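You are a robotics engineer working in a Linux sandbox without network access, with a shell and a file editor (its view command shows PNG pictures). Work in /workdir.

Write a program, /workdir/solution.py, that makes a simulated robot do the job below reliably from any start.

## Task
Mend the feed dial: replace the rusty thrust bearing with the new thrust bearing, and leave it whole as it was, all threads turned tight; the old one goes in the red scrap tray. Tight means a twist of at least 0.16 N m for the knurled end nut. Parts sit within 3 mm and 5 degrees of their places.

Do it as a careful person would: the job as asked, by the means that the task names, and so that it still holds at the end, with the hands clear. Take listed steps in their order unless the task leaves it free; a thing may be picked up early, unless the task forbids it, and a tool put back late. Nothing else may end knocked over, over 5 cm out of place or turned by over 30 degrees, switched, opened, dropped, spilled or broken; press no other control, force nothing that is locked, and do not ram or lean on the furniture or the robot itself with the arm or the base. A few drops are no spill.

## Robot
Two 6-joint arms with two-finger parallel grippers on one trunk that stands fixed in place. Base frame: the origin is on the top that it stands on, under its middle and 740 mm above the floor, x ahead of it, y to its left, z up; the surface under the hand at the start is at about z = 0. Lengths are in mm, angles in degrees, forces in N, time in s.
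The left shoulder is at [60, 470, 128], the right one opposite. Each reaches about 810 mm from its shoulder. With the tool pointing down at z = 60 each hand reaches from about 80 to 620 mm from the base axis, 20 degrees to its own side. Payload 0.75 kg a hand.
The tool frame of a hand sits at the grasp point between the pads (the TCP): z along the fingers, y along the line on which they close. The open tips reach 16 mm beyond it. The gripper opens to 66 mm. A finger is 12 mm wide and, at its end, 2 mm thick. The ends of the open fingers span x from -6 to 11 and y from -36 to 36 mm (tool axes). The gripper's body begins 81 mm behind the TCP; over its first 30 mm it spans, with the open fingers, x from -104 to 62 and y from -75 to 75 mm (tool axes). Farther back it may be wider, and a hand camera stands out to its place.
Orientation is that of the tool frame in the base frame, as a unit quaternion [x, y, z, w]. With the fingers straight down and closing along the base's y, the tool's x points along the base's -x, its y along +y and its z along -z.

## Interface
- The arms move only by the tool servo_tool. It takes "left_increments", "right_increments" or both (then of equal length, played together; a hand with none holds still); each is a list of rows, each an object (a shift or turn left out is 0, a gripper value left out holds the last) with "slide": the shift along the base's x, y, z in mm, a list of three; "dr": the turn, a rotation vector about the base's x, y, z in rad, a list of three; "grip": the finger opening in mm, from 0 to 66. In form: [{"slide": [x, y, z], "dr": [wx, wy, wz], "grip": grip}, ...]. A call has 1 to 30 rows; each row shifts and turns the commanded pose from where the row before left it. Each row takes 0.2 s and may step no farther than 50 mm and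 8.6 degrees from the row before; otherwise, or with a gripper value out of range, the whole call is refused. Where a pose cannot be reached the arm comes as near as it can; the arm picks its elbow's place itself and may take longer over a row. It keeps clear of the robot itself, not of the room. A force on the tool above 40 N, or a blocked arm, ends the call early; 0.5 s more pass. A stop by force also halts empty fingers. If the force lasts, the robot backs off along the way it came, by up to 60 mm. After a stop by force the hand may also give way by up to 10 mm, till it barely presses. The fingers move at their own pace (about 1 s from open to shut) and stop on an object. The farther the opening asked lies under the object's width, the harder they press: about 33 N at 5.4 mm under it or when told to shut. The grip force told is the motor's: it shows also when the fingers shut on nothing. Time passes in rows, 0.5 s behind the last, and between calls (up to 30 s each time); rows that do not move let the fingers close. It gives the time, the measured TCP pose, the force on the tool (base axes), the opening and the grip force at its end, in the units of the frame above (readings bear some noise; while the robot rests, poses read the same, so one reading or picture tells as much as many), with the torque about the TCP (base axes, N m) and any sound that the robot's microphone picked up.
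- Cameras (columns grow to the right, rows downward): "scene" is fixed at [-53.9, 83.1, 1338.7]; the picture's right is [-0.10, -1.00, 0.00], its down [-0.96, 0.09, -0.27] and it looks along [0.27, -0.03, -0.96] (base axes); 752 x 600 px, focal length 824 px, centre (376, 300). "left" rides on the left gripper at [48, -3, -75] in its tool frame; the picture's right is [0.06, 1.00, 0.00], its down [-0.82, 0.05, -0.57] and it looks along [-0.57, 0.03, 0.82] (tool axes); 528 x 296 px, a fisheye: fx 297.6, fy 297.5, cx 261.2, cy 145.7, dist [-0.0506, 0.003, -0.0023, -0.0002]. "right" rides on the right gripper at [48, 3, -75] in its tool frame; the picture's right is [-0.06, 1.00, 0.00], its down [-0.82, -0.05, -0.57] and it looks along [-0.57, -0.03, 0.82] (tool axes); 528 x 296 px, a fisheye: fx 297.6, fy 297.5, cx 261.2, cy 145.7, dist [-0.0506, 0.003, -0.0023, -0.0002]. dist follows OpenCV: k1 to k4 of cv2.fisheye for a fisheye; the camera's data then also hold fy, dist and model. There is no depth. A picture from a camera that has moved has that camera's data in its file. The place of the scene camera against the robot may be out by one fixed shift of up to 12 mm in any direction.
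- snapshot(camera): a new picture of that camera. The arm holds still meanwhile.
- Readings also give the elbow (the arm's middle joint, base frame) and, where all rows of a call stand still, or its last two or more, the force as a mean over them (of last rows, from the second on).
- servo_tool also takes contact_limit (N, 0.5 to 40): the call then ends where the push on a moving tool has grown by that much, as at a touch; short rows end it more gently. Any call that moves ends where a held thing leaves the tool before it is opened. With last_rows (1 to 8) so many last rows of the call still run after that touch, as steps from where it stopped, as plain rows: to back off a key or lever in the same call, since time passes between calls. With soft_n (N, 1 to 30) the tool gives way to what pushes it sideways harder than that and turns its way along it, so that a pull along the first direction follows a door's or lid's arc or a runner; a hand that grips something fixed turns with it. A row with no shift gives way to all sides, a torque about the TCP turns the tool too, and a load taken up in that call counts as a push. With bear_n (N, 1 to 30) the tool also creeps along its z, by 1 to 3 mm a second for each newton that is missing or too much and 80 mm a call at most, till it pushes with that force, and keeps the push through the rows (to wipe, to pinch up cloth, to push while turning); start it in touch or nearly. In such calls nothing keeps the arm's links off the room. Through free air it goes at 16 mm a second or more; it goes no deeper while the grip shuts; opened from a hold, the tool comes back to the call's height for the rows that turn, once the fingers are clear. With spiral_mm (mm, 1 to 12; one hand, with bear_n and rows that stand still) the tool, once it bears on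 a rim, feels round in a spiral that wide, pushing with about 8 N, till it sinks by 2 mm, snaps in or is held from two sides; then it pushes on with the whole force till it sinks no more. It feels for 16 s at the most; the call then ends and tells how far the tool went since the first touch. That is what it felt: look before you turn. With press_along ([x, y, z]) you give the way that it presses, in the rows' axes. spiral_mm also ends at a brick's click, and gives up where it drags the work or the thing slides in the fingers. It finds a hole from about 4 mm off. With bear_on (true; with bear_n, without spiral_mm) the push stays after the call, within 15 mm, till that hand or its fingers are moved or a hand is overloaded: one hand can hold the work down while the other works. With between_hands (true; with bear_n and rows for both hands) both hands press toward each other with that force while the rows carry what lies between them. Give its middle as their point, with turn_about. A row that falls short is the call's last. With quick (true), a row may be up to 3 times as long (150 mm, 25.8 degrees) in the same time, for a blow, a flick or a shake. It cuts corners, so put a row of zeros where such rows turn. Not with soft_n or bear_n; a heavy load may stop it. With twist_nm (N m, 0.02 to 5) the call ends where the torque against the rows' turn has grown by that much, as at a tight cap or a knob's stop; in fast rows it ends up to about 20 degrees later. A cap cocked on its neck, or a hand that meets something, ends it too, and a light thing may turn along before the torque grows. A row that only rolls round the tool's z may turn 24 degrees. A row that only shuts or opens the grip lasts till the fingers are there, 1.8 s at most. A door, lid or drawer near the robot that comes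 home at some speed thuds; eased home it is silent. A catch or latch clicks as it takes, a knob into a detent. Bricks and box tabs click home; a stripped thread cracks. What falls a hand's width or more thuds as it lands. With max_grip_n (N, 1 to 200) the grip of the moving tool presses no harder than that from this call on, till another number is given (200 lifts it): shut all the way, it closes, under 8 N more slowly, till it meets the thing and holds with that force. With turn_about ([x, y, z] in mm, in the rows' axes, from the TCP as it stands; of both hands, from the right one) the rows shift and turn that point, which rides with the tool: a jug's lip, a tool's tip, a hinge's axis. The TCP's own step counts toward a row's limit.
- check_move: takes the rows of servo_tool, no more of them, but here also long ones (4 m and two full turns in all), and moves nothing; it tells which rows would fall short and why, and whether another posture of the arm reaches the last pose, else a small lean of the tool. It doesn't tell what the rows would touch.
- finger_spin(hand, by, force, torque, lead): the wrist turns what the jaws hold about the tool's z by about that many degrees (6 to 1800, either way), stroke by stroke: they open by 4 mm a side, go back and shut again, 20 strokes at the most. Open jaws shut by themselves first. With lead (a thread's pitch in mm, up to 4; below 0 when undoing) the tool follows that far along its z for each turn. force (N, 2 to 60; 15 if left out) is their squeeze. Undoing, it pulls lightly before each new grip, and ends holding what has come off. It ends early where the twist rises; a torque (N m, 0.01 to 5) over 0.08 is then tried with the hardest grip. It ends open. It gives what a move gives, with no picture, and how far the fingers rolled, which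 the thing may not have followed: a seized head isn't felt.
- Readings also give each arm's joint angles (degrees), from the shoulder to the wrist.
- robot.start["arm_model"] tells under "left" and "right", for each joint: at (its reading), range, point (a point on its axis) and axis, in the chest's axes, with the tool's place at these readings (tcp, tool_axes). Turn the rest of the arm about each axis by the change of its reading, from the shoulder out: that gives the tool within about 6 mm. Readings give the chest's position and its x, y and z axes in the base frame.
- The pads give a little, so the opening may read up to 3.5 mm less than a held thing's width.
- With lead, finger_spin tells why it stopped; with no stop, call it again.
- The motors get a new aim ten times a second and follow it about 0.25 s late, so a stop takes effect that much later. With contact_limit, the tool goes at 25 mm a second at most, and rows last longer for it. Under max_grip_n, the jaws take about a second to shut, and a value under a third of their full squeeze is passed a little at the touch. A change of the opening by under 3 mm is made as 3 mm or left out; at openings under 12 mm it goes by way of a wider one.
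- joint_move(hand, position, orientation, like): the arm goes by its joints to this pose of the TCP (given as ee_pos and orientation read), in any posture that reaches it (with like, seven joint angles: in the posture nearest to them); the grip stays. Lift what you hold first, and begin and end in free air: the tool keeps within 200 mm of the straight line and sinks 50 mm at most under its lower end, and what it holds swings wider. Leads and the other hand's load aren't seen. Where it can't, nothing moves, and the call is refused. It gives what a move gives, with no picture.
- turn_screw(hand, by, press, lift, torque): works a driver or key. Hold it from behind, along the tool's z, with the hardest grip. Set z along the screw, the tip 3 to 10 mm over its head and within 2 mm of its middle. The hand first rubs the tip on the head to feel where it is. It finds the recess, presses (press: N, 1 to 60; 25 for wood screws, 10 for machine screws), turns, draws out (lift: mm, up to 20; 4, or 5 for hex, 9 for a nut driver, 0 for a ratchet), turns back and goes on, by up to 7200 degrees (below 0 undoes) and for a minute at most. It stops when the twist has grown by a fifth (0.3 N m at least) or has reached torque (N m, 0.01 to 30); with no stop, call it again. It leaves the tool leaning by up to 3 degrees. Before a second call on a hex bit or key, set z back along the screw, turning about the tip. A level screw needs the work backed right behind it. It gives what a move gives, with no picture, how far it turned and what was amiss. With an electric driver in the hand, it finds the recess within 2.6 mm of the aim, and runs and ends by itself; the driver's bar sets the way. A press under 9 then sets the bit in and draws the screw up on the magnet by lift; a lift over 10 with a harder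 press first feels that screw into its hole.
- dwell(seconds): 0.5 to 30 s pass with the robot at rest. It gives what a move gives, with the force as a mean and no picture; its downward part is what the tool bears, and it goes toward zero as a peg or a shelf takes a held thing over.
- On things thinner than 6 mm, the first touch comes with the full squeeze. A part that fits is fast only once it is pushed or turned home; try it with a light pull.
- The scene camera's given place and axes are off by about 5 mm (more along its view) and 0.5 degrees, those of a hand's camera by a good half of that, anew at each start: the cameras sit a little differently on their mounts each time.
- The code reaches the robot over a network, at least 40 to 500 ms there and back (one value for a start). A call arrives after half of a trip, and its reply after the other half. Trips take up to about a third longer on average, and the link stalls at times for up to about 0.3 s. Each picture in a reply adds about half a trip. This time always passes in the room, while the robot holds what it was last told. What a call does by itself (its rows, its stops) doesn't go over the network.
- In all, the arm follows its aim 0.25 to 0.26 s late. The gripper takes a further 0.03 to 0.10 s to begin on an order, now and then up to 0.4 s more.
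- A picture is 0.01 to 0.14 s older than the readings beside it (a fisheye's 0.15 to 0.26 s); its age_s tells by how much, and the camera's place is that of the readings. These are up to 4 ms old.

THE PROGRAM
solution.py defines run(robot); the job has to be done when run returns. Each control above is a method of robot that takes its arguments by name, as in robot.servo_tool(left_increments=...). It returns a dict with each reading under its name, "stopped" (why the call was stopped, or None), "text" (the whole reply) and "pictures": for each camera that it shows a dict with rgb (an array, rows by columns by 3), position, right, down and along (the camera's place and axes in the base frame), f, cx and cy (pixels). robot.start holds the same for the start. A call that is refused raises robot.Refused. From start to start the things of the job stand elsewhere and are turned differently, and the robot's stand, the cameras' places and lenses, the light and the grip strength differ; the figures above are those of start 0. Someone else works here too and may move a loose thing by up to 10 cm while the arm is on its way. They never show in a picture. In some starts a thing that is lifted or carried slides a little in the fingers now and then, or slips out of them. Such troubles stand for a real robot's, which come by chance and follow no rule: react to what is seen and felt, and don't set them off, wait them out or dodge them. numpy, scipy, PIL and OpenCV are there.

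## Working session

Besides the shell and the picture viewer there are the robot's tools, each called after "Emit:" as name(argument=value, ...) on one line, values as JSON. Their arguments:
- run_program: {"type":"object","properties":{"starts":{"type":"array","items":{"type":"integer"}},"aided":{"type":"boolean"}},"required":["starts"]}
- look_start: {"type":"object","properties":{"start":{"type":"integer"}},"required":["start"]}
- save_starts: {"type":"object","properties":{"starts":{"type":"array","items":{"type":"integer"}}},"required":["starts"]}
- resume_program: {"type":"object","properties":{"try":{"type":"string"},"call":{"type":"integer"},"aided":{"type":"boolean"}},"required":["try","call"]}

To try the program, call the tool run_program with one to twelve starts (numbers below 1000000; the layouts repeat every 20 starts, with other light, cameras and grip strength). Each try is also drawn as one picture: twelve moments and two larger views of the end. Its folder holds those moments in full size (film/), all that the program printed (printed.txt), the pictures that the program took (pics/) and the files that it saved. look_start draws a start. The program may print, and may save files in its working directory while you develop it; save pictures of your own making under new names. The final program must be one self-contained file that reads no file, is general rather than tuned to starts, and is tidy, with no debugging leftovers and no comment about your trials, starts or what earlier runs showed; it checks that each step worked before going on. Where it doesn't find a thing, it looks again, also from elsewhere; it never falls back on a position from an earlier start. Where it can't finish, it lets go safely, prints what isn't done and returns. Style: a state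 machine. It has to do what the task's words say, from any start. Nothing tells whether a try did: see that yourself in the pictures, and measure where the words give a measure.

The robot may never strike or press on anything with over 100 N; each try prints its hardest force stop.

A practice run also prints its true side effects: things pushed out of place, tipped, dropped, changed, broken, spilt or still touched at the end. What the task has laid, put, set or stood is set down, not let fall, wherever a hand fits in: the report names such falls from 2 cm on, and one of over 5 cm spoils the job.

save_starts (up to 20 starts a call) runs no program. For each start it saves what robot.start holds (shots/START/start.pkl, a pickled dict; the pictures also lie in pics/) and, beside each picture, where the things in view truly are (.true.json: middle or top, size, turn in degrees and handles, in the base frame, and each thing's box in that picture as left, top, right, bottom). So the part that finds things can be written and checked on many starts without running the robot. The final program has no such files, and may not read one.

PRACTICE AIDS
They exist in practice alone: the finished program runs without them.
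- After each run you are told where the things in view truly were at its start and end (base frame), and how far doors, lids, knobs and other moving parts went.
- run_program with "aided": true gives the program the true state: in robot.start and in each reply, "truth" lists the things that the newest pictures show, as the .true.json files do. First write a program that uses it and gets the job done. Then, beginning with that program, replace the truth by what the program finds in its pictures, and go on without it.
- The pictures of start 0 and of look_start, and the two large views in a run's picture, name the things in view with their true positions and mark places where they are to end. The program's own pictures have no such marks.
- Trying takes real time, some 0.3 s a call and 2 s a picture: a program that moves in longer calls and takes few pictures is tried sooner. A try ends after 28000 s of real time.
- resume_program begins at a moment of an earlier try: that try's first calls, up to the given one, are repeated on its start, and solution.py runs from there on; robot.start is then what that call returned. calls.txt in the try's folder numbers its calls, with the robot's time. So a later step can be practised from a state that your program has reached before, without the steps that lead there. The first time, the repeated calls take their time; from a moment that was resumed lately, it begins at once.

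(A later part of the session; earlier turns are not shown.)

View /workdir/pics/m0.png

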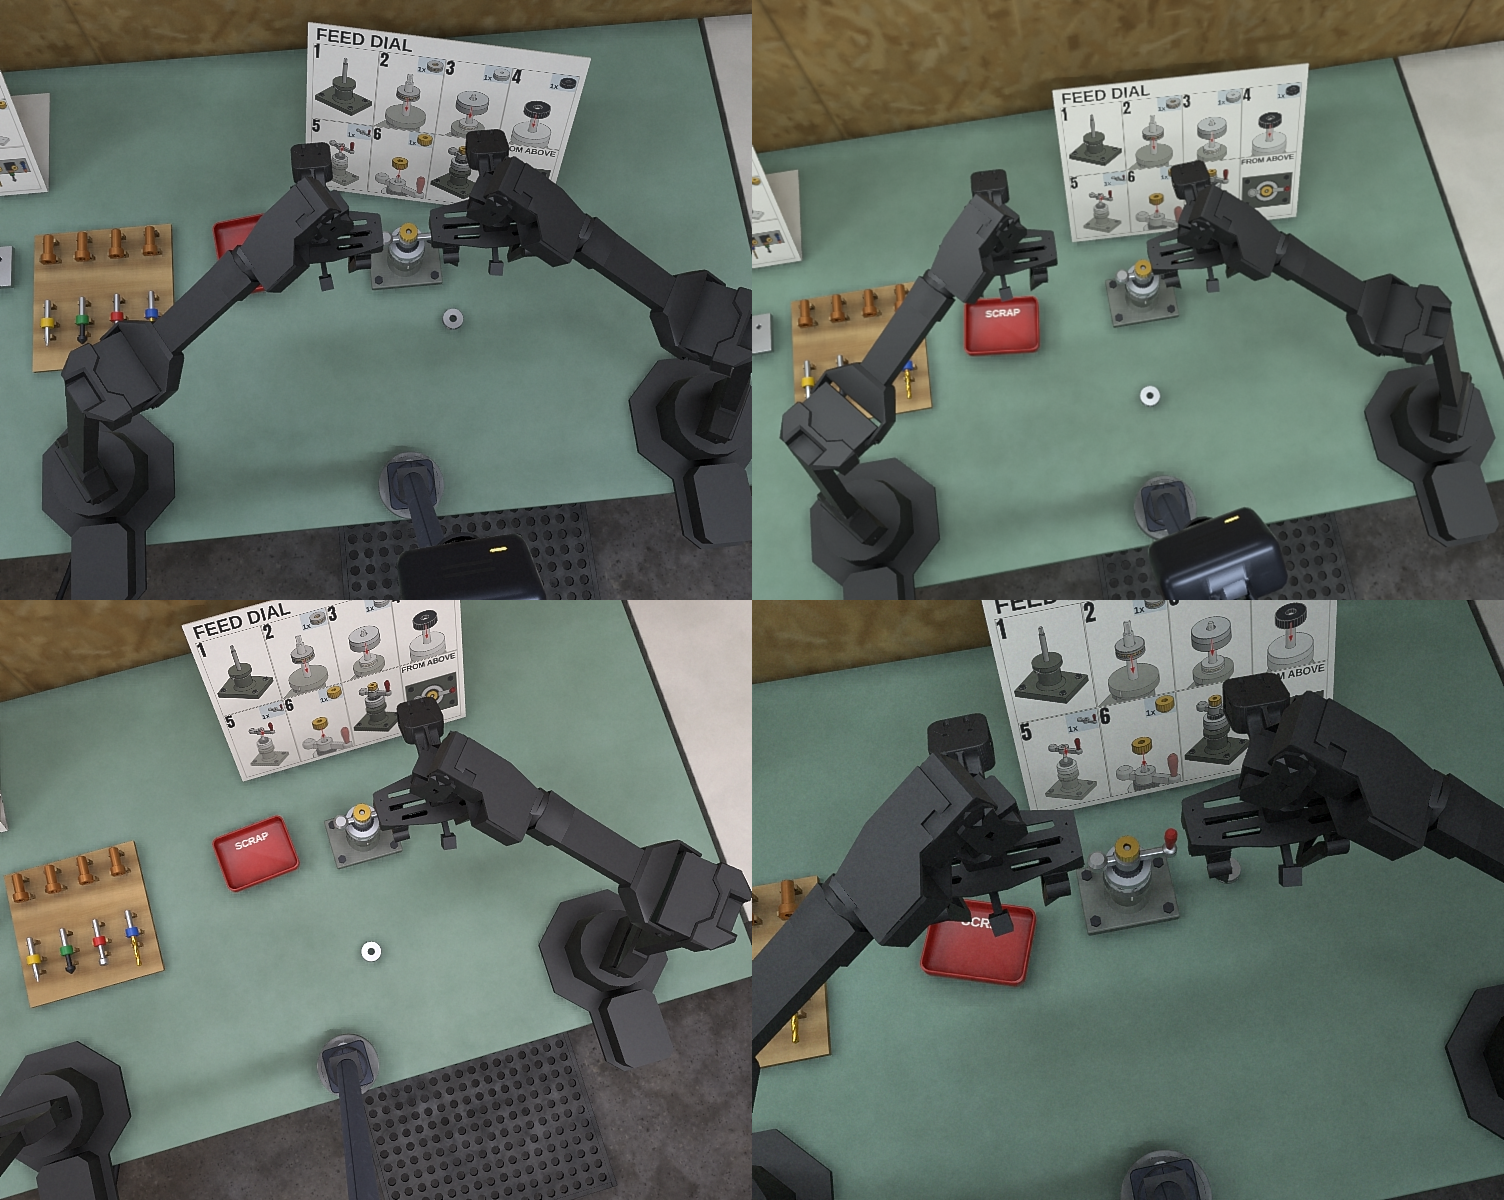

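```bash
cd /workdir; python3 -c "
import json,pickle
for i in range(20):
    s=pickle.load(open(f'shots/{i}/start.pkl','rb'))
    T={}
    for c in ['scene','left','right']:
        for t in json.load(open(f'shots/{i}/pics/000_{c}.true.json'))['things']:
            if 'centre' in t: T[t['name']]=t
    print(i, s['left_ee_pos'], s['right_ee_pos'], s['pictures']['scene']['position'], s['chest position'], s['arm_model']['left']['point'][0])
    for n,t in T.items(): print('   ',n,t['centre'],t['size'],t['yaw'],t['foot_top_z'])
"
```

```text
0 [272.0, 97.4, 318.9] [269.8, -104.0, 319.3] [ -53.9   83.1 1338.7] [-0.2, -0.3, 128.0] [60.0, 470.0, -48.0]
    new thrust bearing [262.0, -99.0, 6.0] [34.0, 34.0, 12.0] 177.0 [0.0, 12.0]
    graduated drum [370.0, -30.0, 93.0] [56.0, 56.0, 22.0] -90.0 [82.0, 104.0]
    black lock ring [370.0, -30.0, 110.0] [38.0, 38.0, 12.0] -90.0 [104.0, 116.0]
    ball crank [370.0, -36.0, 143.0] [106.0, 30.0, 54.0] -90.0 [116.0, 170.0]
    knurled end nut [370.0, -30.0, 144.0] [28.0, 28.0, 18.0] -90.0 [135.0, 153.0]
    red scrap tray [402.0, 232.0, 13.0] [130.0, 100.0, 25.0] -173.0 [0.0, 25.0]
    feed dial leaflet [568.0, -98.0, 133.0] [420.0, 193.0, 265.0] -103.0 [0.0, 265.0]
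    blue twist drill [300.0, 391.0, 30.0] [20.0, 20.0, 98.0] -90.0 [20.0, 40.0]
    bronze reducing sleeve [438.0, 391.0, 30.0] [24.0, 24.0, 46.0] -90.0 [18.0, 42.0]
1 [307.4, 174.8, 319.8] [273.8, -91.2, 319.4] [-131.5   87.5 1396.6] [0.0, -0.1, 128.1] [60.0, 470.0, -48.0]
    new thrust bearing [191.0, -11.0, 6.0] [34.0, 34.0, 12.0] 87.0 [0.0, 12.0]
    graduated drum [370.0, -30.0, 93.0] [56.0, 56.0, 22.0] -90.0 [82.0, 104.0]
    black lock ring [370.0, -30.0, 110.0] [38.0, 38.0, 12.0] -90.0 [104.0, 116.0]
    ball crank [370.0, -36.0, 143.0] [106.0, 30.0, 54.0] -90.0 [116.0, 170.0]
    knurled end nut [370.0, -30.0, 144.0] [28.0, 28.0, 18.0] -90.0 [135.0, 153.0]
    red scrap tray [359.0, 223.0, 13.0] [130.0, 100.0, 25.0] -96.0 [0.0, 25.0]
    blue twist drill [300.0, 391.0, 30.0] [20.0, 20.0, 98.0] -90.0 [20.0, 40.0]
    bronze reducing sleeve [438.0, 503.0, 30.0] [24.0, 24.0, 46.0] -90.0 [18.0, 42.0]
    feed dial leaflet [588.0, -138.0, 133.0] [420.0, 193.0, 265.0] -93.0 [0.0, 265.0]
    red bar stop [309.0, 447.0, 30.0] [20.0, 20.0, 80.0] -90.0 [20.0, 40.0]
    tooling board [355.0, 475.0, 15.0] [230.0, 236.0, 30.0] -90.0 [0.0, 30.0]
    green countersink [309.0, 503.0, 30.0] [20.0, 20.0, 79.0] -90.0 [20.0, 40.0]
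2 [300.1, 470.6, 324.3] [288.9, -203.4, 319.5] [  57.2  -52.5 1175.7] [0.0, -0.2, 128.0] [60.0, 470.0, -48.0]
    new thrust bearing [170.0, -87.0, 6.0] [34.0, 34.0, 12.0] -46.0 [0.0, 12.0]
    graduated drum [370.0, -130.0, 93.0] [56.0, 56.0, 22.0] -90.0 [82.0, 104.0]
    black lock ring [370.0, -130.0, 110.0] [38.0, 38.0, 12.0] -90.0 [104.0, 116.0]
    ball crank [370.0, -136.0, 143.0] [106.0, 30.0, 54.0] -90.0 [116.0, 170.0]
    knurled end nut [370.0, -130.0, 144.0] [28.0, 28.0, 18.0] -90.0 [135.0, 153.0]
    rusty thrust bearing [370.0, -130.0, 76.0] [34.0, 34.0, 12.0] -90.0 [70.0, 82.0]
    yellow center drill [310.0, 459.0, 30.0] [20.0, 20.0, 77.0] -90.0 [20.0, 40.0]
    green countersink [309.0, 403.0, 30.0] [20.0, 20.0, 79.0] -90.0 [20.0, 40.0]
    red bar stop [309.0, 347.0, 30.0] [20.0, 20.0, 80.0] -90.0 [20.0, 40.0]
    bronze reducing sleeve [438.0, 291.0, 30.0] [24.0, 24.0, 46.0] -90.0 [18.0, 42.0]
    tooling board [355.0, 375.0, 15.0] [230.0, 236.0, 30.0] -90.0 [0.0, 30.0]
    blue twist drill [300.0, 291.0, 30.0] [20.0, 20.0, 98.0] -90.0 [20.0, 40.0]
3 [268.7, 107.6, 319.5] [257.0, -130.9, 319.6] [ -8.6  40.2 991.7] [0.1, 0.2, 128.0] [60.0, 470.0, -48.0]
    new thrust bearing [378.0, -165.0, 6.0] [34.0, 34.0, 12.0] -58.0 [0.0, 12.0]
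    graduated drum [370.0, -30.0, 93.0] [56.0, 56.0, 22.0] -90.0 [82.0, 104.0]
    black lock ring [370.0, -30.0, 110.0] [38.0, 38.0, 12.0] -90.0 [104.0, 116.0]
    ball crank [370.0, -36.0, 143.0] [106.0, 30.0, 54.0] -90.0 [116.0, 170.0]
    knurled end nut [370.0, -30.0, 144.0] [28.0, 28.0, 18.0] -90.0 [135.0, 153.0]
    red scrap tray [341.0, 164.0, 13.0] [130.0, 100.0, 25.0] -109.0 [0.0, 25.0]
    blue twist drill [300.0, 391.0, 30.0] [20.0, 20.0, 98.0] -90.0 [20.0, 40.0]
    feed dial leaflet [608.0, -132.0, 133.0] [420.0, 193.0, 265.0] -88.0 [0.0, 265.0]
    bronze reducing sleeve [438.0, 391.0, 30.0] [24.0, 24.0, 46.0] -90.0 [18.0, 42.0]
4 [300.4, 469.6, 324.2] [259.9, -125.0, 319.9] [ -48.8  390.6 1123.8] [0.0, 0.0, 127.9] [60.0, 470.0, -48.0]
    new thrust bearing [109.0, 45.0, 6.0] [34.0, 34.0, 12.0] 63.0 [0.0, 12.0]
    graduated drum [320.0, -80.0, 93.0] [56.0, 56.0, 22.0] -90.0 [82.0, 104.0]
    black lock ring [320.0, -80.0, 110.0] [38.0, 38.0, 12.0] -90.0 [104.0, 116.0]
    ball crank [320.0, -86.0, 143.0] [106.0, 30.0, 54.0] -90.0 [116.0, 170.0]
    knurled end nut [320.0, -80.0, 144.0] [28.0, 28.0, 18.0] -90.0 [135.0, 153.0]
    rusty thrust bearing [320.0, -80.0, 76.0] [34.0, 34.0, 12.0] -90.0 [70.0, 82.0]
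    green countersink [259.0, 453.0, 30.0] [20.0, 20.0, 79.0] -90.0 [20.0, 40.0]
    yellow center drill [261.0, 509.0, 30.0] [20.0, 20.0, 77.0] -90.0 [20.0, 40.0]
    bronze reducing sleeve [388.0, 341.0, 30.0] [24.0, 24.0, 46.0] -90.0 [18.0, 42.0]
    red bar stop [259.0, 397.0, 30.0] [20.0, 20.0, 80.0] -90.0 [20.0, 40.0]
    tooling board [305.0, 425.0, 15.0] [230.0, 236.0, 30.0] -90.0 [0.0, 30.0]
    blue twist drill [250.0, 341.0, 30.0] [20.0, 20.0, 98.0] -90.0 [20.0, 40.0]
5 [300.3, 469.9, 324.7] [291.4, -301.1, 320.8] [ -76.9  196.3 1132.4] [0.0, -0.1, 128.1] [60.0, 470.0, -48.0]
    new thrust bearing [238.0, -106.0, 6.0] [34.0, 34.0, 12.0] -114.0 [0.0, 12.0]
    graduated drum [320.0, -180.0, 93.0] [56.0, 56.0, 22.0] -90.0 [82.0, 104.0]
    black lock ring [320.0, -180.0, 110.0] [38.0, 38.0, 12.0] -90.0 [104.0, 116.0]
    ball crank [320.0, -186.0, 143.0] [106.0, 30.0, 54.0] -90.0 [116.0, 170.0]
    knurled end nut [320.0, -180.0, 144.0] [28.0, 28.0, 18.0] -90.0 [135.0, 153.0]
    yellow center drill [260.0, 409.0, 30.0] [20.0, 20.0, 77.0] -90.0 [20.0, 40.0]
    bronze reducing sleeve [388.0, 241.0, 30.0] [24.0, 24.0, 46.0] -90.0 [18.0, 42.0]
    green countersink [259.0, 353.0, 30.0] [20.0, 20.0, 79.0] -90.0 [20.0, 40.0]
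    red bar stop [259.0, 297.0, 30.0] [20.0, 20.0, 80.0] -90.0 [20.0, 40.0]
    tooling board [305.0, 325.0, 15.0] [230.0, 236.0, 30.0] -90.0 [0.0, 30.0]
    blue twist drill [250.0, 241.0, 30.0] [20.0, 20.0, 98.0] -90.0 [20.0, 40.0]
    feed dial leaflet [617.0, -222.0, 133.0] [420.0, 193.0, 265.0] -90.0 [0.0, 265.0]
6 [277.2, 80.7, 320.3] [308.5, -172.3, 319.8] [-133.5 -158.5 1340.6] [-0.1, -0.1, 128.0] [60.0, 470.0, -48.0]
    new thrust bearing [375.0, 41.0, 6.0] [34.0, 34.0, 12.0] 158.0 [0.0, 12.0]
    graduated drum [370.0, -80.0, 93.0] [56.0, 56.0, 22.0] -90.0 [82.0, 104.0]
    black lock ring [370.0, -80.0, 110.0] [38.0, 38.0, 12.0] -90.0 [104.0, 116.0]
    ball crank [370.0, -86.0, 143.0] [106.0, 30.0, 54.0] -90.0 [116.0, 170.0]
    knurled end nut [370.0, -80.0, 144.0] [28.0, 28.0, 18.0] -90.0 [135.0, 153.0]
    red scrap tray [214.0, 96.0, 13.0] [130.0, 100.0, 25.0] 21.0 [0.0, 25.0]
    feed dial leaflet [626.0, -190.0, 133.0] [420.0, 193.0, 265.0] -100.0 [0.0, 265.0]
    blue twist drill [300.0, 341.0, 30.0] [20.0, 20.0, 98.0] -90.0 [20.0, 40.0]
    bronze reducing sleeve [438.0, 341.0, 30.0] [24.0, 24.0, 46.0] -90.0 [18.0, 42.0]
    red bar stop [309.0, 397.0, 30.0] [20.0, 20.0, 80.0] -90.0 [20.0, 40.0]
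7 [279.4, 72.9, 318.9] [292.5, -197.3, 320.2] [  53.5   37.  1049.8] [-0.1, -0.0, 128.2] [60.0, 470.0, -48.0]
    new thrust bearing [175.0, -136.0, 6.0] [34.0, 34.0, 12.0] 63.0 [0.0, 12.0]
    graduated drum [320.0, -80.0, 93.0] [56.0, 56.0, 22.0] -90.0 [82.0, 104.0]
    black lock ring [320.0, -80.0, 110.0] [38.0, 38.0, 12.0] -90.0 [104.0, 116.0]
    ball crank [320.0, -86.0, 143.0] [106.0, 30.0, 54.0] -90.0 [116.0, 170.0]
    knurled end nut [320.0, -80.0, 144.0] [28.0, 28.0, 18.0] -90.0 [135.0, 153.0]
    red scrap tray [297.0, 157.0, 13.0] [130.0, 100.0, 25.0] -81.0 [0.0, 25.0]
    blue twist drill [250.0, 341.0, 30.0] [20.0, 20.0, 98.0] -90.0 [20.0, 40.0]
    feed dial leaflet [600.0, -26.0, 133.0] [420.0, 193.0, 265.0] -88.0 [0.0, 265.0]
    bronze reducing sleeve [388.0, 397.0, 30.0] [24.0, 24.0, 46.0] -90.0 [18.0, 42.0]
    red bar stop [259.0, 397.0, 30.0] [20.0, 20.0, 80.0] -90.0 [20.0, 40.0]
8 [274.2, 88.1, 319.3] [269.9, -101.8, 319.5] [  -9.8 -760.5  505.6] [0.2, 0.2, 128.1] [60.0, 470.0, -48.0]
    new thrust bearing [171.0, 119.0, 6.0] [34.0, 34.0, 12.0] -171.0 [0.0, 12.0]
    graduated drum [320.0, -80.0, 93.0] [56.0, 56.0, 22.0] -90.0 [82.0, 104.0]
    black lock ring [320.0, -80.0, 110.0] [38.0, 38.0, 12.0] -90.0 [104.0, 116.0]
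    ball crank [320.0, -86.0, 143.0] [106.0, 30.0, 54.0] -90.0 [116.0, 170.0]
    knurled end nut [320.0, -80.0, 144.0] [28.0, 28.0, 18.0] -90.0 [135.0, 153.0]
    rusty thrust bearing [320.0, -80.0, 76.0] [34.0, 34.0, 12.0] -90.0 [70.0, 82.0]
    red scrap tray [303.0, 117.0, 13.0] [130.0, 100.0, 25.0] -100.0 [0.0, 25.0]
    feed dial leaflet [536.0, -87.0, 133.0] [420.0, 193.0, 265.0] -93.0 [0.0, 265.0]
    blue twist drill [250.0, 341.0, 30.0] [20.0, 20.0, 98.0] -90.0 [20.0, 40.0]
    bronze reducing sleeve [388.0, 397.0, 30.0] [24.0, 24.0, 46.0] -90.0 [18.0, 42.0]
    red bar stop [259.0, 397.0, 30.0] [20.0, 20.0, 80.0] -90.0 [20.0, 40.0]
9 [267.7, 108.8, 319.6] [295.5, -194.3, 320.2] [ -78.1 -102.4  999.9] [-0.1, -0.1, 128.1] [60.0, 470.0, -48.0]
    new thrust bearing [298.0, -83.0, 6.0] [34.0, 34.0, 12.0] 66.0 [0.0, 12.0]
    graduated drum [370.0, -30.0, 93.0] [56.0, 56.0, 22.0] -90.0 [82.0, 104.0]
    black lock ring [370.0, -30.0, 110.0] [38.0, 38.0, 12.0] -90.0 [104.0, 116.0]
    ball crank [370.0, -36.0, 143.0] [106.0, 30.0, 54.0] -90.0 [116.0, 170.0]
    knurled end nut [370.0, -30.0, 144.0] [28.0, 28.0, 18.0] -90.0 [135.0, 153.0]
    red scrap tray [149.0, 41.0, 13.0] [130.0, 100.0, 25.0] 58.0 [0.0, 25.0]
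    blue twist drill [300.0, 391.0, 30.0] [20.0, 20.0, 98.0] -90.0 [20.0, 40.0]
    feed dial leaflet [582.0, -9.0, 133.0] [420.0, 193.0, 265.0] -78.0 [0.0, 265.0]
    bronze reducing sleeve [438.0, 391.0, 30.0] [24.0, 24.0, 46.0] -90.0 [18.0, 42.0]
    red bar stop [309.0, 447.0, 30.0] [20.0, 20.0, 80.0] -90.0 [20.0, 40.0]
10 [295.7, 193.2, 319.7] [272.6, -94.9, 319.1] [-133.5  424.3  890.6] [0.0, -0.1, 128.0] [60.0, 470.0, -48.0]
    new thrust bearing [202.0, 66.0, 6.0] [34.0, 34.0, 12.0] 152.0 [0.0, 12.0]
    graduated drum [320.0, -30.0, 93.0] [56.0, 56.0, 22.0] -90.0 [82.0, 104.0]
    black lock ring [320.0, -30.0, 110.0] [38.0, 38.0, 12.0] -90.0 [104.0, 116.0]
    ball crank [320.0, -36.0, 143.0] [106.0, 30.0, 54.0] -90.0 [116.0, 170.0]
    knurled end nut [320.0, -30.0, 144.0] [28.0, 28.0, 18.0] -90.0 [135.0, 153.0]
    red scrap tray [391.0, 215.0, 13.0] [130.0, 100.0, 25.0] -82.0 [0.0, 25.0]
    feed dial leaflet [509.0, -136.0, 133.0] [420.0, 193.0, 265.0] -81.0 [0.0, 265.0]
    blue twist drill [250.0, 391.0, 30.0] [20.0, 20.0, 98.0] -90.0 [20.0, 40.0]
    bronze reducing sleeve [388.0, 503.0, 30.0] [24.0, 24.0, 46.0] -90.0 [18.0, 42.0]
    red bar stop [259.0, 447.0, 30.0] [20.0, 20.0, 80.0] -90.0 [20.0, 40.0]
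    tooling board [305.0, 475.0, 15.0] [230.0, 236.0, 30.0] -90.0 [0.0, 30.0]
    green countersink [259.0, 503.0, 30.0] [20.0, 20.0, 79.0] -90.0 [20.0, 40.0]
11 [270.2, 101.8, 319.5] [253.9, -136.7, 319.7] [-573.1  789.6  542.5] [-0.1, -0.0, 128.0] [60.0, 470.0, -48.0]
    new thrust bearing [238.0, -48.0, 6.0] [34.0, 34.0, 12.0] -35.0 [0.0, 12.0]
    graduated drum [370.0, -80.0, 93.0] [56.0, 56.0, 22.0] -90.0 [82.0, 104.0]
    black lock ring [370.0, -80.0, 110.0] [38.0, 38.0, 12.0] -90.0 [104.0, 116.0]
    ball crank [370.0, -86.0, 143.0] [106.0, 30.0, 54.0] -90.0 [116.0, 170.0]
    knurled end nut [370.0, -80.0, 144.0] [28.0, 28.0, 18.0] -90.0 [135.0, 153.0]
    rusty thrust bearing [370.0, -80.0, 76.0] [34.0, 34.0, 12.0] -90.0 [70.0, 82.0]
    red scrap tray [387.0, 163.0, 13.0] [130.0, 100.0, 25.0] -111.0 [0.0, 25.0]
    blue twist drill [300.0, 341.0, 30.0] [20.0, 20.0, 98.0] -90.0 [20.0, 40.0]
    bronze reducing sleeve [438.0, 341.0, 30.0] [24.0, 24.0, 46.0] -90.0 [18.0, 42.0]
    feed dial leaflet [603.0, -181.0, 133.0] [420.0, 193.0, 265.0] -84.0 [0.0, 265.0]
    red bar stop [309.0, 397.0, 30.0] [20.0, 20.0, 80.0] -90.0 [20.0, 40.0]
12 [300.9, 470.6, 324.4] [274.9, -222.7, 320.6] [ 72.  583.6 961.8] [-0.1, 0.1, 127.8] [60.0, 470.0, -48.0]
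    new thrust bearing [320.0, -26.0, 6.0] [34.0, 34.0, 12.0] -163.0 [0.0, 12.0]
    graduated drum [370.0, -130.0, 93.0] [56.0, 56.0, 22.0] -90.0 [82.0, 104.0]
    black lock ring [370.0, -130.0, 110.0] [38.0, 38.0, 12.0] -90.0 [104.0, 116.0]
    ball crank [370.0, -136.0, 143.0] [106.0, 30.0, 54.0] -90.0 [116.0, 170.0]
    knurled end nut [370.0, -130.0, 144.0] [28.0, 28.0, 18.0] -90.0 [135.0, 153.0]
    rusty thrust bearing [370.0, -130.0, 76.0] [34.0, 34.0, 12.0] -90.0 [70.0, 82.0]
    yellow center drill [311.0, 459.0, 30.0] [20.0, 20.0, 77.0] -90.0 [20.0, 40.0]
    green countersink [309.0, 403.0, 30.0] [20.0, 20.0, 79.0] -90.0 [20.0, 40.0]
    red bar stop [309.0, 347.0, 30.0] [20.0, 20.0, 80.0] -90.0 [20.0, 40.0]
    bronze reducing sleeve [438.0, 291.0, 30.0] [24.0, 24.0, 46.0] -90.0 [18.0, 42.0]
    tooling board [355.0, 375.0, 15.0] [230.0, 236.0, 30.0] -90.0 [0.0, 30.0]
    blue twist drill [300.0, 291.0, 30.0] [20.0, 20.0, 98.0] -90.0 [20.0, 40.0]
13 [300.3, 470.6, 324.5] [292.0, -428.5, 320.6] [-201.2  524.6  921.6] [-0.1, 0.0, 127.9] [60.0, 470.0, -48.0]
    new thrust bearing [222.0, -217.0, 6.0] [34.0, 34.0, 12.0] -21.0 [0.0, 12.0]
    graduated drum [320.0, -180.0, 93.0] [56.0, 56.0, 22.0] -90.0 [82.0, 104.0]
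    black lock ring [320.0, -180.0, 110.0] [38.0, 38.0, 12.0] -90.0 [104.0, 116.0]
    ball crank [320.0, -186.0, 143.0] [106.0, 30.0, 54.0] -90.0 [116.0, 170.0]
    knurled end nut [320.0, -180.0, 144.0] [28.0, 28.0, 18.0] -90.0 [135.0, 153.0]
    rusty thrust bearing [320.0, -180.0, 76.0] [34.0, 34.0, 12.0] -90.0 [70.0, 82.0]
    yellow center drill [260.0, 409.0, 30.0] [20.0, 20.0, 77.0] -90.0 [20.0, 40.0]
    bronze reducing sleeve [388.0, 241.0, 30.0] [24.0, 24.0, 46.0] -90.0 [18.0, 42.0]
    green countersink [259.0, 353.0, 30.0] [20.0, 20.0, 79.0] -90.0 [20.0, 40.0]
    red bar stop [259.0, 297.0, 30.0] [20.0, 20.0, 80.0] -90.0 [20.0, 40.0]
    tooling board [305.0, 325.0, 15.0] [230.0, 236.0, 30.0] -90.0 [0.0, 30.0]
    blue twist drill [250.0, 241.0, 30.0] [20.0, 20.0, 98.0] -90.0 [20.0, 40.0]
14 [300.3, 469.5, 324.0] [282.7, -211.7, 320.4] [-125.2  831.9 1207.2] [0.0, 0.1, 128.0] [60.0, 470.0, -48.0]
    new thrust bearing [262.0, -106.0, 6.0] [34.0, 34.0, 12.0] 51.0 [0.0, 12.0]
    graduated drum [370.0, -130.0, 93.0] [56.0, 56.0, 22.0] -90.0 [82.0, 104.0]
    black lock ring [370.0, -130.0, 110.0] [38.0, 38.0, 12.0] -90.0 [104.0, 116.0]
    ball crank [370.0, -136.0, 143.0] [106.0, 30.0, 54.0] -90.0 [116.0, 170.0]
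    knurled end nut [370.0, -130.0, 144.0] [28.0, 28.0, 18.0] -90.0 [135.0, 153.0]
    rusty thrust bearing [370.0, -130.0, 76.0] [34.0, 34.0, 12.0] -90.0 [70.0, 82.0]
    yellow center drill [311.0, 459.0, 30.0] [20.0, 20.0, 77.0] -90.0 [20.0, 40.0]
    green countersink [309.0, 403.0, 30.0] [20.0, 20.0, 79.0] -90.0 [20.0, 40.0]
    red bar stop [309.0, 347.0, 30.0] [20.0, 20.0, 80.0] -90.0 [20.0, 40.0]
    bronze reducing sleeve [438.0, 291.0, 30.0] [24.0, 24.0, 46.0] -90.0 [18.0, 42.0]
    tooling board [355.0, 375.0, 15.0] [230.0, 236.0, 30.0] -90.0 [0.0, 30.0]
    blue twist drill [300.0, 291.0, 30.0] [20.0, 20.0, 98.0] -90.0 [20.0, 40.0]
15 [289.8, 203.1, 320.2] [277.6, -79.9, 319.4] [  12.2 -136.4  985.3] [0.0, -0.1, 128.0] [60.0, 470.0, -48.0]
    new thrust bearing [269.0, 108.0, 6.0] [34.0, 34.0, 12.0] 29.0 [0.0, 12.0]
    graduated drum [320.0, 20.0, 93.0] [56.0, 56.0, 22.0] -90.0 [82.0, 104.0]
    black lock ring [320.0, 20.0, 110.0] [38.0, 38.0, 12.0] -90.0 [104.0, 116.0]
    ball crank [320.0, 14.0, 143.0] [106.0, 30.0, 54.0] -90.0 [116.0, 170.0]
    knurled end nut [320.0, 20.0, 144.0] [28.0, 28.0, 18.0] -90.0 [135.0, 153.0]
    red scrap tray [395.0, 181.0, 13.0] [130.0, 100.0, 25.0] -111.0 [0.0, 25.0]
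    blue twist drill [250.0, 441.0, 30.0] [20.0, 20.0, 98.0] -90.0 [20.0, 40.0]
    feed dial leaflet [585.0, -29.0, 133.0] [420.0, 193.0, 265.0] -89.0 [0.0, 265.0]
    bronze reducing sleeve [388.0, 497.0, 30.0] [24.0, 24.0, 46.0] -90.0 [18.0, 42.0]
    red bar stop [259.0, 497.0, 30.0] [20.0, 20.0, 80.0] -90.0 [20.0, 40.0]
    tooling board [305.0, 525.0, 15.0] [230.0, 236.0, 30.0] -90.0 [0.0, 30.0]
16 [264.8, 115.0, 319.4] [258.8, -126.9, 319.6] [ 32.8 -69.8 987.6] [-0.1, 0.2, 128.1] [60.0, 470.0, -48.0]
    new thrust bearing [269.0, 3.0, 6.0] [34.0, 34.0, 12.0] -60.0 [0.0, 12.0]
    graduated drum [370.0, -30.0, 93.0] [56.0, 56.0, 22.0] -90.0 [82.0, 104.0]
    black lock ring [370.0, -30.0, 110.0] [38.0, 38.0, 12.0] -90.0 [104.0, 116.0]
    ball crank [370.0, -36.0, 143.0] [106.0, 30.0, 54.0] -90.0 [116.0, 170.0]
    knurled end nut [370.0, -30.0, 144.0] [28.0, 28.0, 18.0] -90.0 [135.0, 153.0]
    red scrap tray [323.0, 147.0, 13.0] [130.0, 100.0, 25.0] 70.0 [0.0, 25.0]
    blue twist drill [300.0, 391.0, 30.0] [20.0, 20.0, 98.0] -90.0 [20.0, 40.0]
    feed dial leaflet [604.0, 78.0, 133.0] [420.0, 193.0, 265.0] -93.0 [0.0, 265.0]
    bronze reducing sleeve [438.0, 391.0, 30.0] [24.0, 24.0, 46.0] -90.0 [18.0, 42.0]
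    red bar stop [309.0, 447.0, 30.0] [20.0, 20.0, 80.0] -90.0 [20.0, 40.0]
17 [300.7, 469.9, 324.8] [273.9, -222.6, 319.8] [  32.1  213.4 1041.2] [0.1, -0.0, 128.1] [60.0, 470.0, -48.0]
    new thrust bearing [463.0, -43.0, 6.0] [34.0, 34.0, 12.0] -151.0 [0.0, 12.0]
    graduated drum [370.0, -130.0, 93.0] [56.0, 56.0, 22.0] -90.0 [82.0, 104.0]
    black lock ring [370.0, -130.0, 110.0] [38.0, 38.0, 12.0] -90.0 [104.0, 116.0]
    ball crank [370.0, -136.0, 143.0] [106.0, 30.0, 54.0] -90.0 [116.0, 170.0]
    knurled end nut [370.0, -130.0, 144.0] [28.0, 28.0, 18.0] -90.0 [135.0, 153.0]
    rusty thrust bearing [370.0, -130.0, 76.0] [34.0, 34.0, 12.0] -90.0 [70.0, 82.0]
    yellow center drill [310.0, 459.0, 30.0] [20.0, 20.0, 77.0] -90.0 [20.0, 40.0]
    green countersink [309.0, 403.0, 30.0] [20.0, 20.0, 79.0] -90.0 [20.0, 40.0]
    red bar stop [309.0, 347.0, 30.0] [20.0, 20.0, 80.0] -90.0 [20.0, 40.0]
    bronze reducing sleeve [438.0, 291.0, 30.0] [24.0, 24.0, 46.0] -90.0 [18.0, 42.0]
    tooling board [355.0, 375.0, 15.0] [230.0, 236.0, 30.0] -90.0 [0.0, 30.0]
    blue twist drill [300.0, 291.0, 30.0] [20.0, 20.0, 98.0] -90.0 [20.0, 40.0]
18 [266.9, 110.6, 319.7] [278.0, -78.6, 319.6] [ 139.1 -653.7  774.8] [0.0, -0.1, 128.1] [60.0, 470.0, -48.0]
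    new thrust bearing [390.0, 81.0, 6.0] [34.0, 34.0, 12.0] 93.0 [0.0, 12.0]
    graduated drum [370.0, -30.0, 93.0] [56.0, 56.0, 22.0] -90.0 [82.0, 104.0]
    black lock ring [370.0, -30.0, 110.0] [38.0, 38.0, 12.0] -90.0 [104.0, 116.0]
    ball crank [370.0, -36.0, 143.0] [106.0, 30.0, 54.0] -90.0 [116.0, 170.0]
    knurled end nut [370.0, -30.0, 144.0] [28.0, 28.0, 18.0] -90.0 [135.0, 153.0]
    red scrap tray [269.0, 125.0, 13.0] [130.0, 100.0, 25.0] -140.0 [0.0, 25.0]
    feed dial leaflet [587.0, -120.0, 133.0] [420.0, 193.0, 265.0] -83.0 [0.0, 265.0]
    blue twist drill [300.0, 391.0, 30.0] [20.0, 20.0, 98.0] -90.0 [20.0, 40.0]
    bronze reducing sleeve [438.0, 391.0, 30.0] [24.0, 24.0, 46.0] -90.0 [18.0, 42.0]
    red bar stop [309.0, 447.0, 30.0] [20.0, 20.0, 80.0] -90.0 [20.0, 40.0]
19 [273.0, 93.2, 318.8] [304.6, -178.6, 319.7] [-711.6 -773.1 1210.7] [0.0, 0.1, 128.0] [60.0, 470.0, -48.0]
    new thrust bearing [293.0, 19.0, 6.0] [34.0, 34.0, 12.0] 177.0 [0.0, 12.0]
    graduated drum [370.0, -80.0, 93.0] [56.0, 56.0, 22.0] -90.0 [82.0, 104.0]
    black lock ring [370.0, -80.0, 110.0] [38.0, 38.0, 12.0] -90.0 [104.0, 116.0]
    ball crank [370.0, -86.0, 143.0] [106.0, 30.0, 54.0] -90.0 [116.0, 170.0]
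    knurled end nut [370.0, -80.0, 144.0] [28.0, 28.0, 18.0] -90.0 [135.0, 153.0]
    red scrap tray [241.0, 165.0, 13.0] [130.0, 100.0, 25.0] 135.0 [0.0, 25.0]
    feed dial leaflet [572.0, -136.0, 133.0] [420.0, 193.0, 265.0] -99.0 [0.0, 265.0]
    blue twist drill [300.0, 341.0, 30.0] [20.0, 20.0, 98.0] -90.0 [20.0, 40.0]
    bronze reducing sleeve [438.0, 341.0, 30.0] [24.0, 24.0, 46.0] -90.0 [18.0, 42.0]
    red bar stop [309.0, 397.0, 30.0] [20.0, 20.0, 80.0] -90.0 [20.0, 40.0]
```

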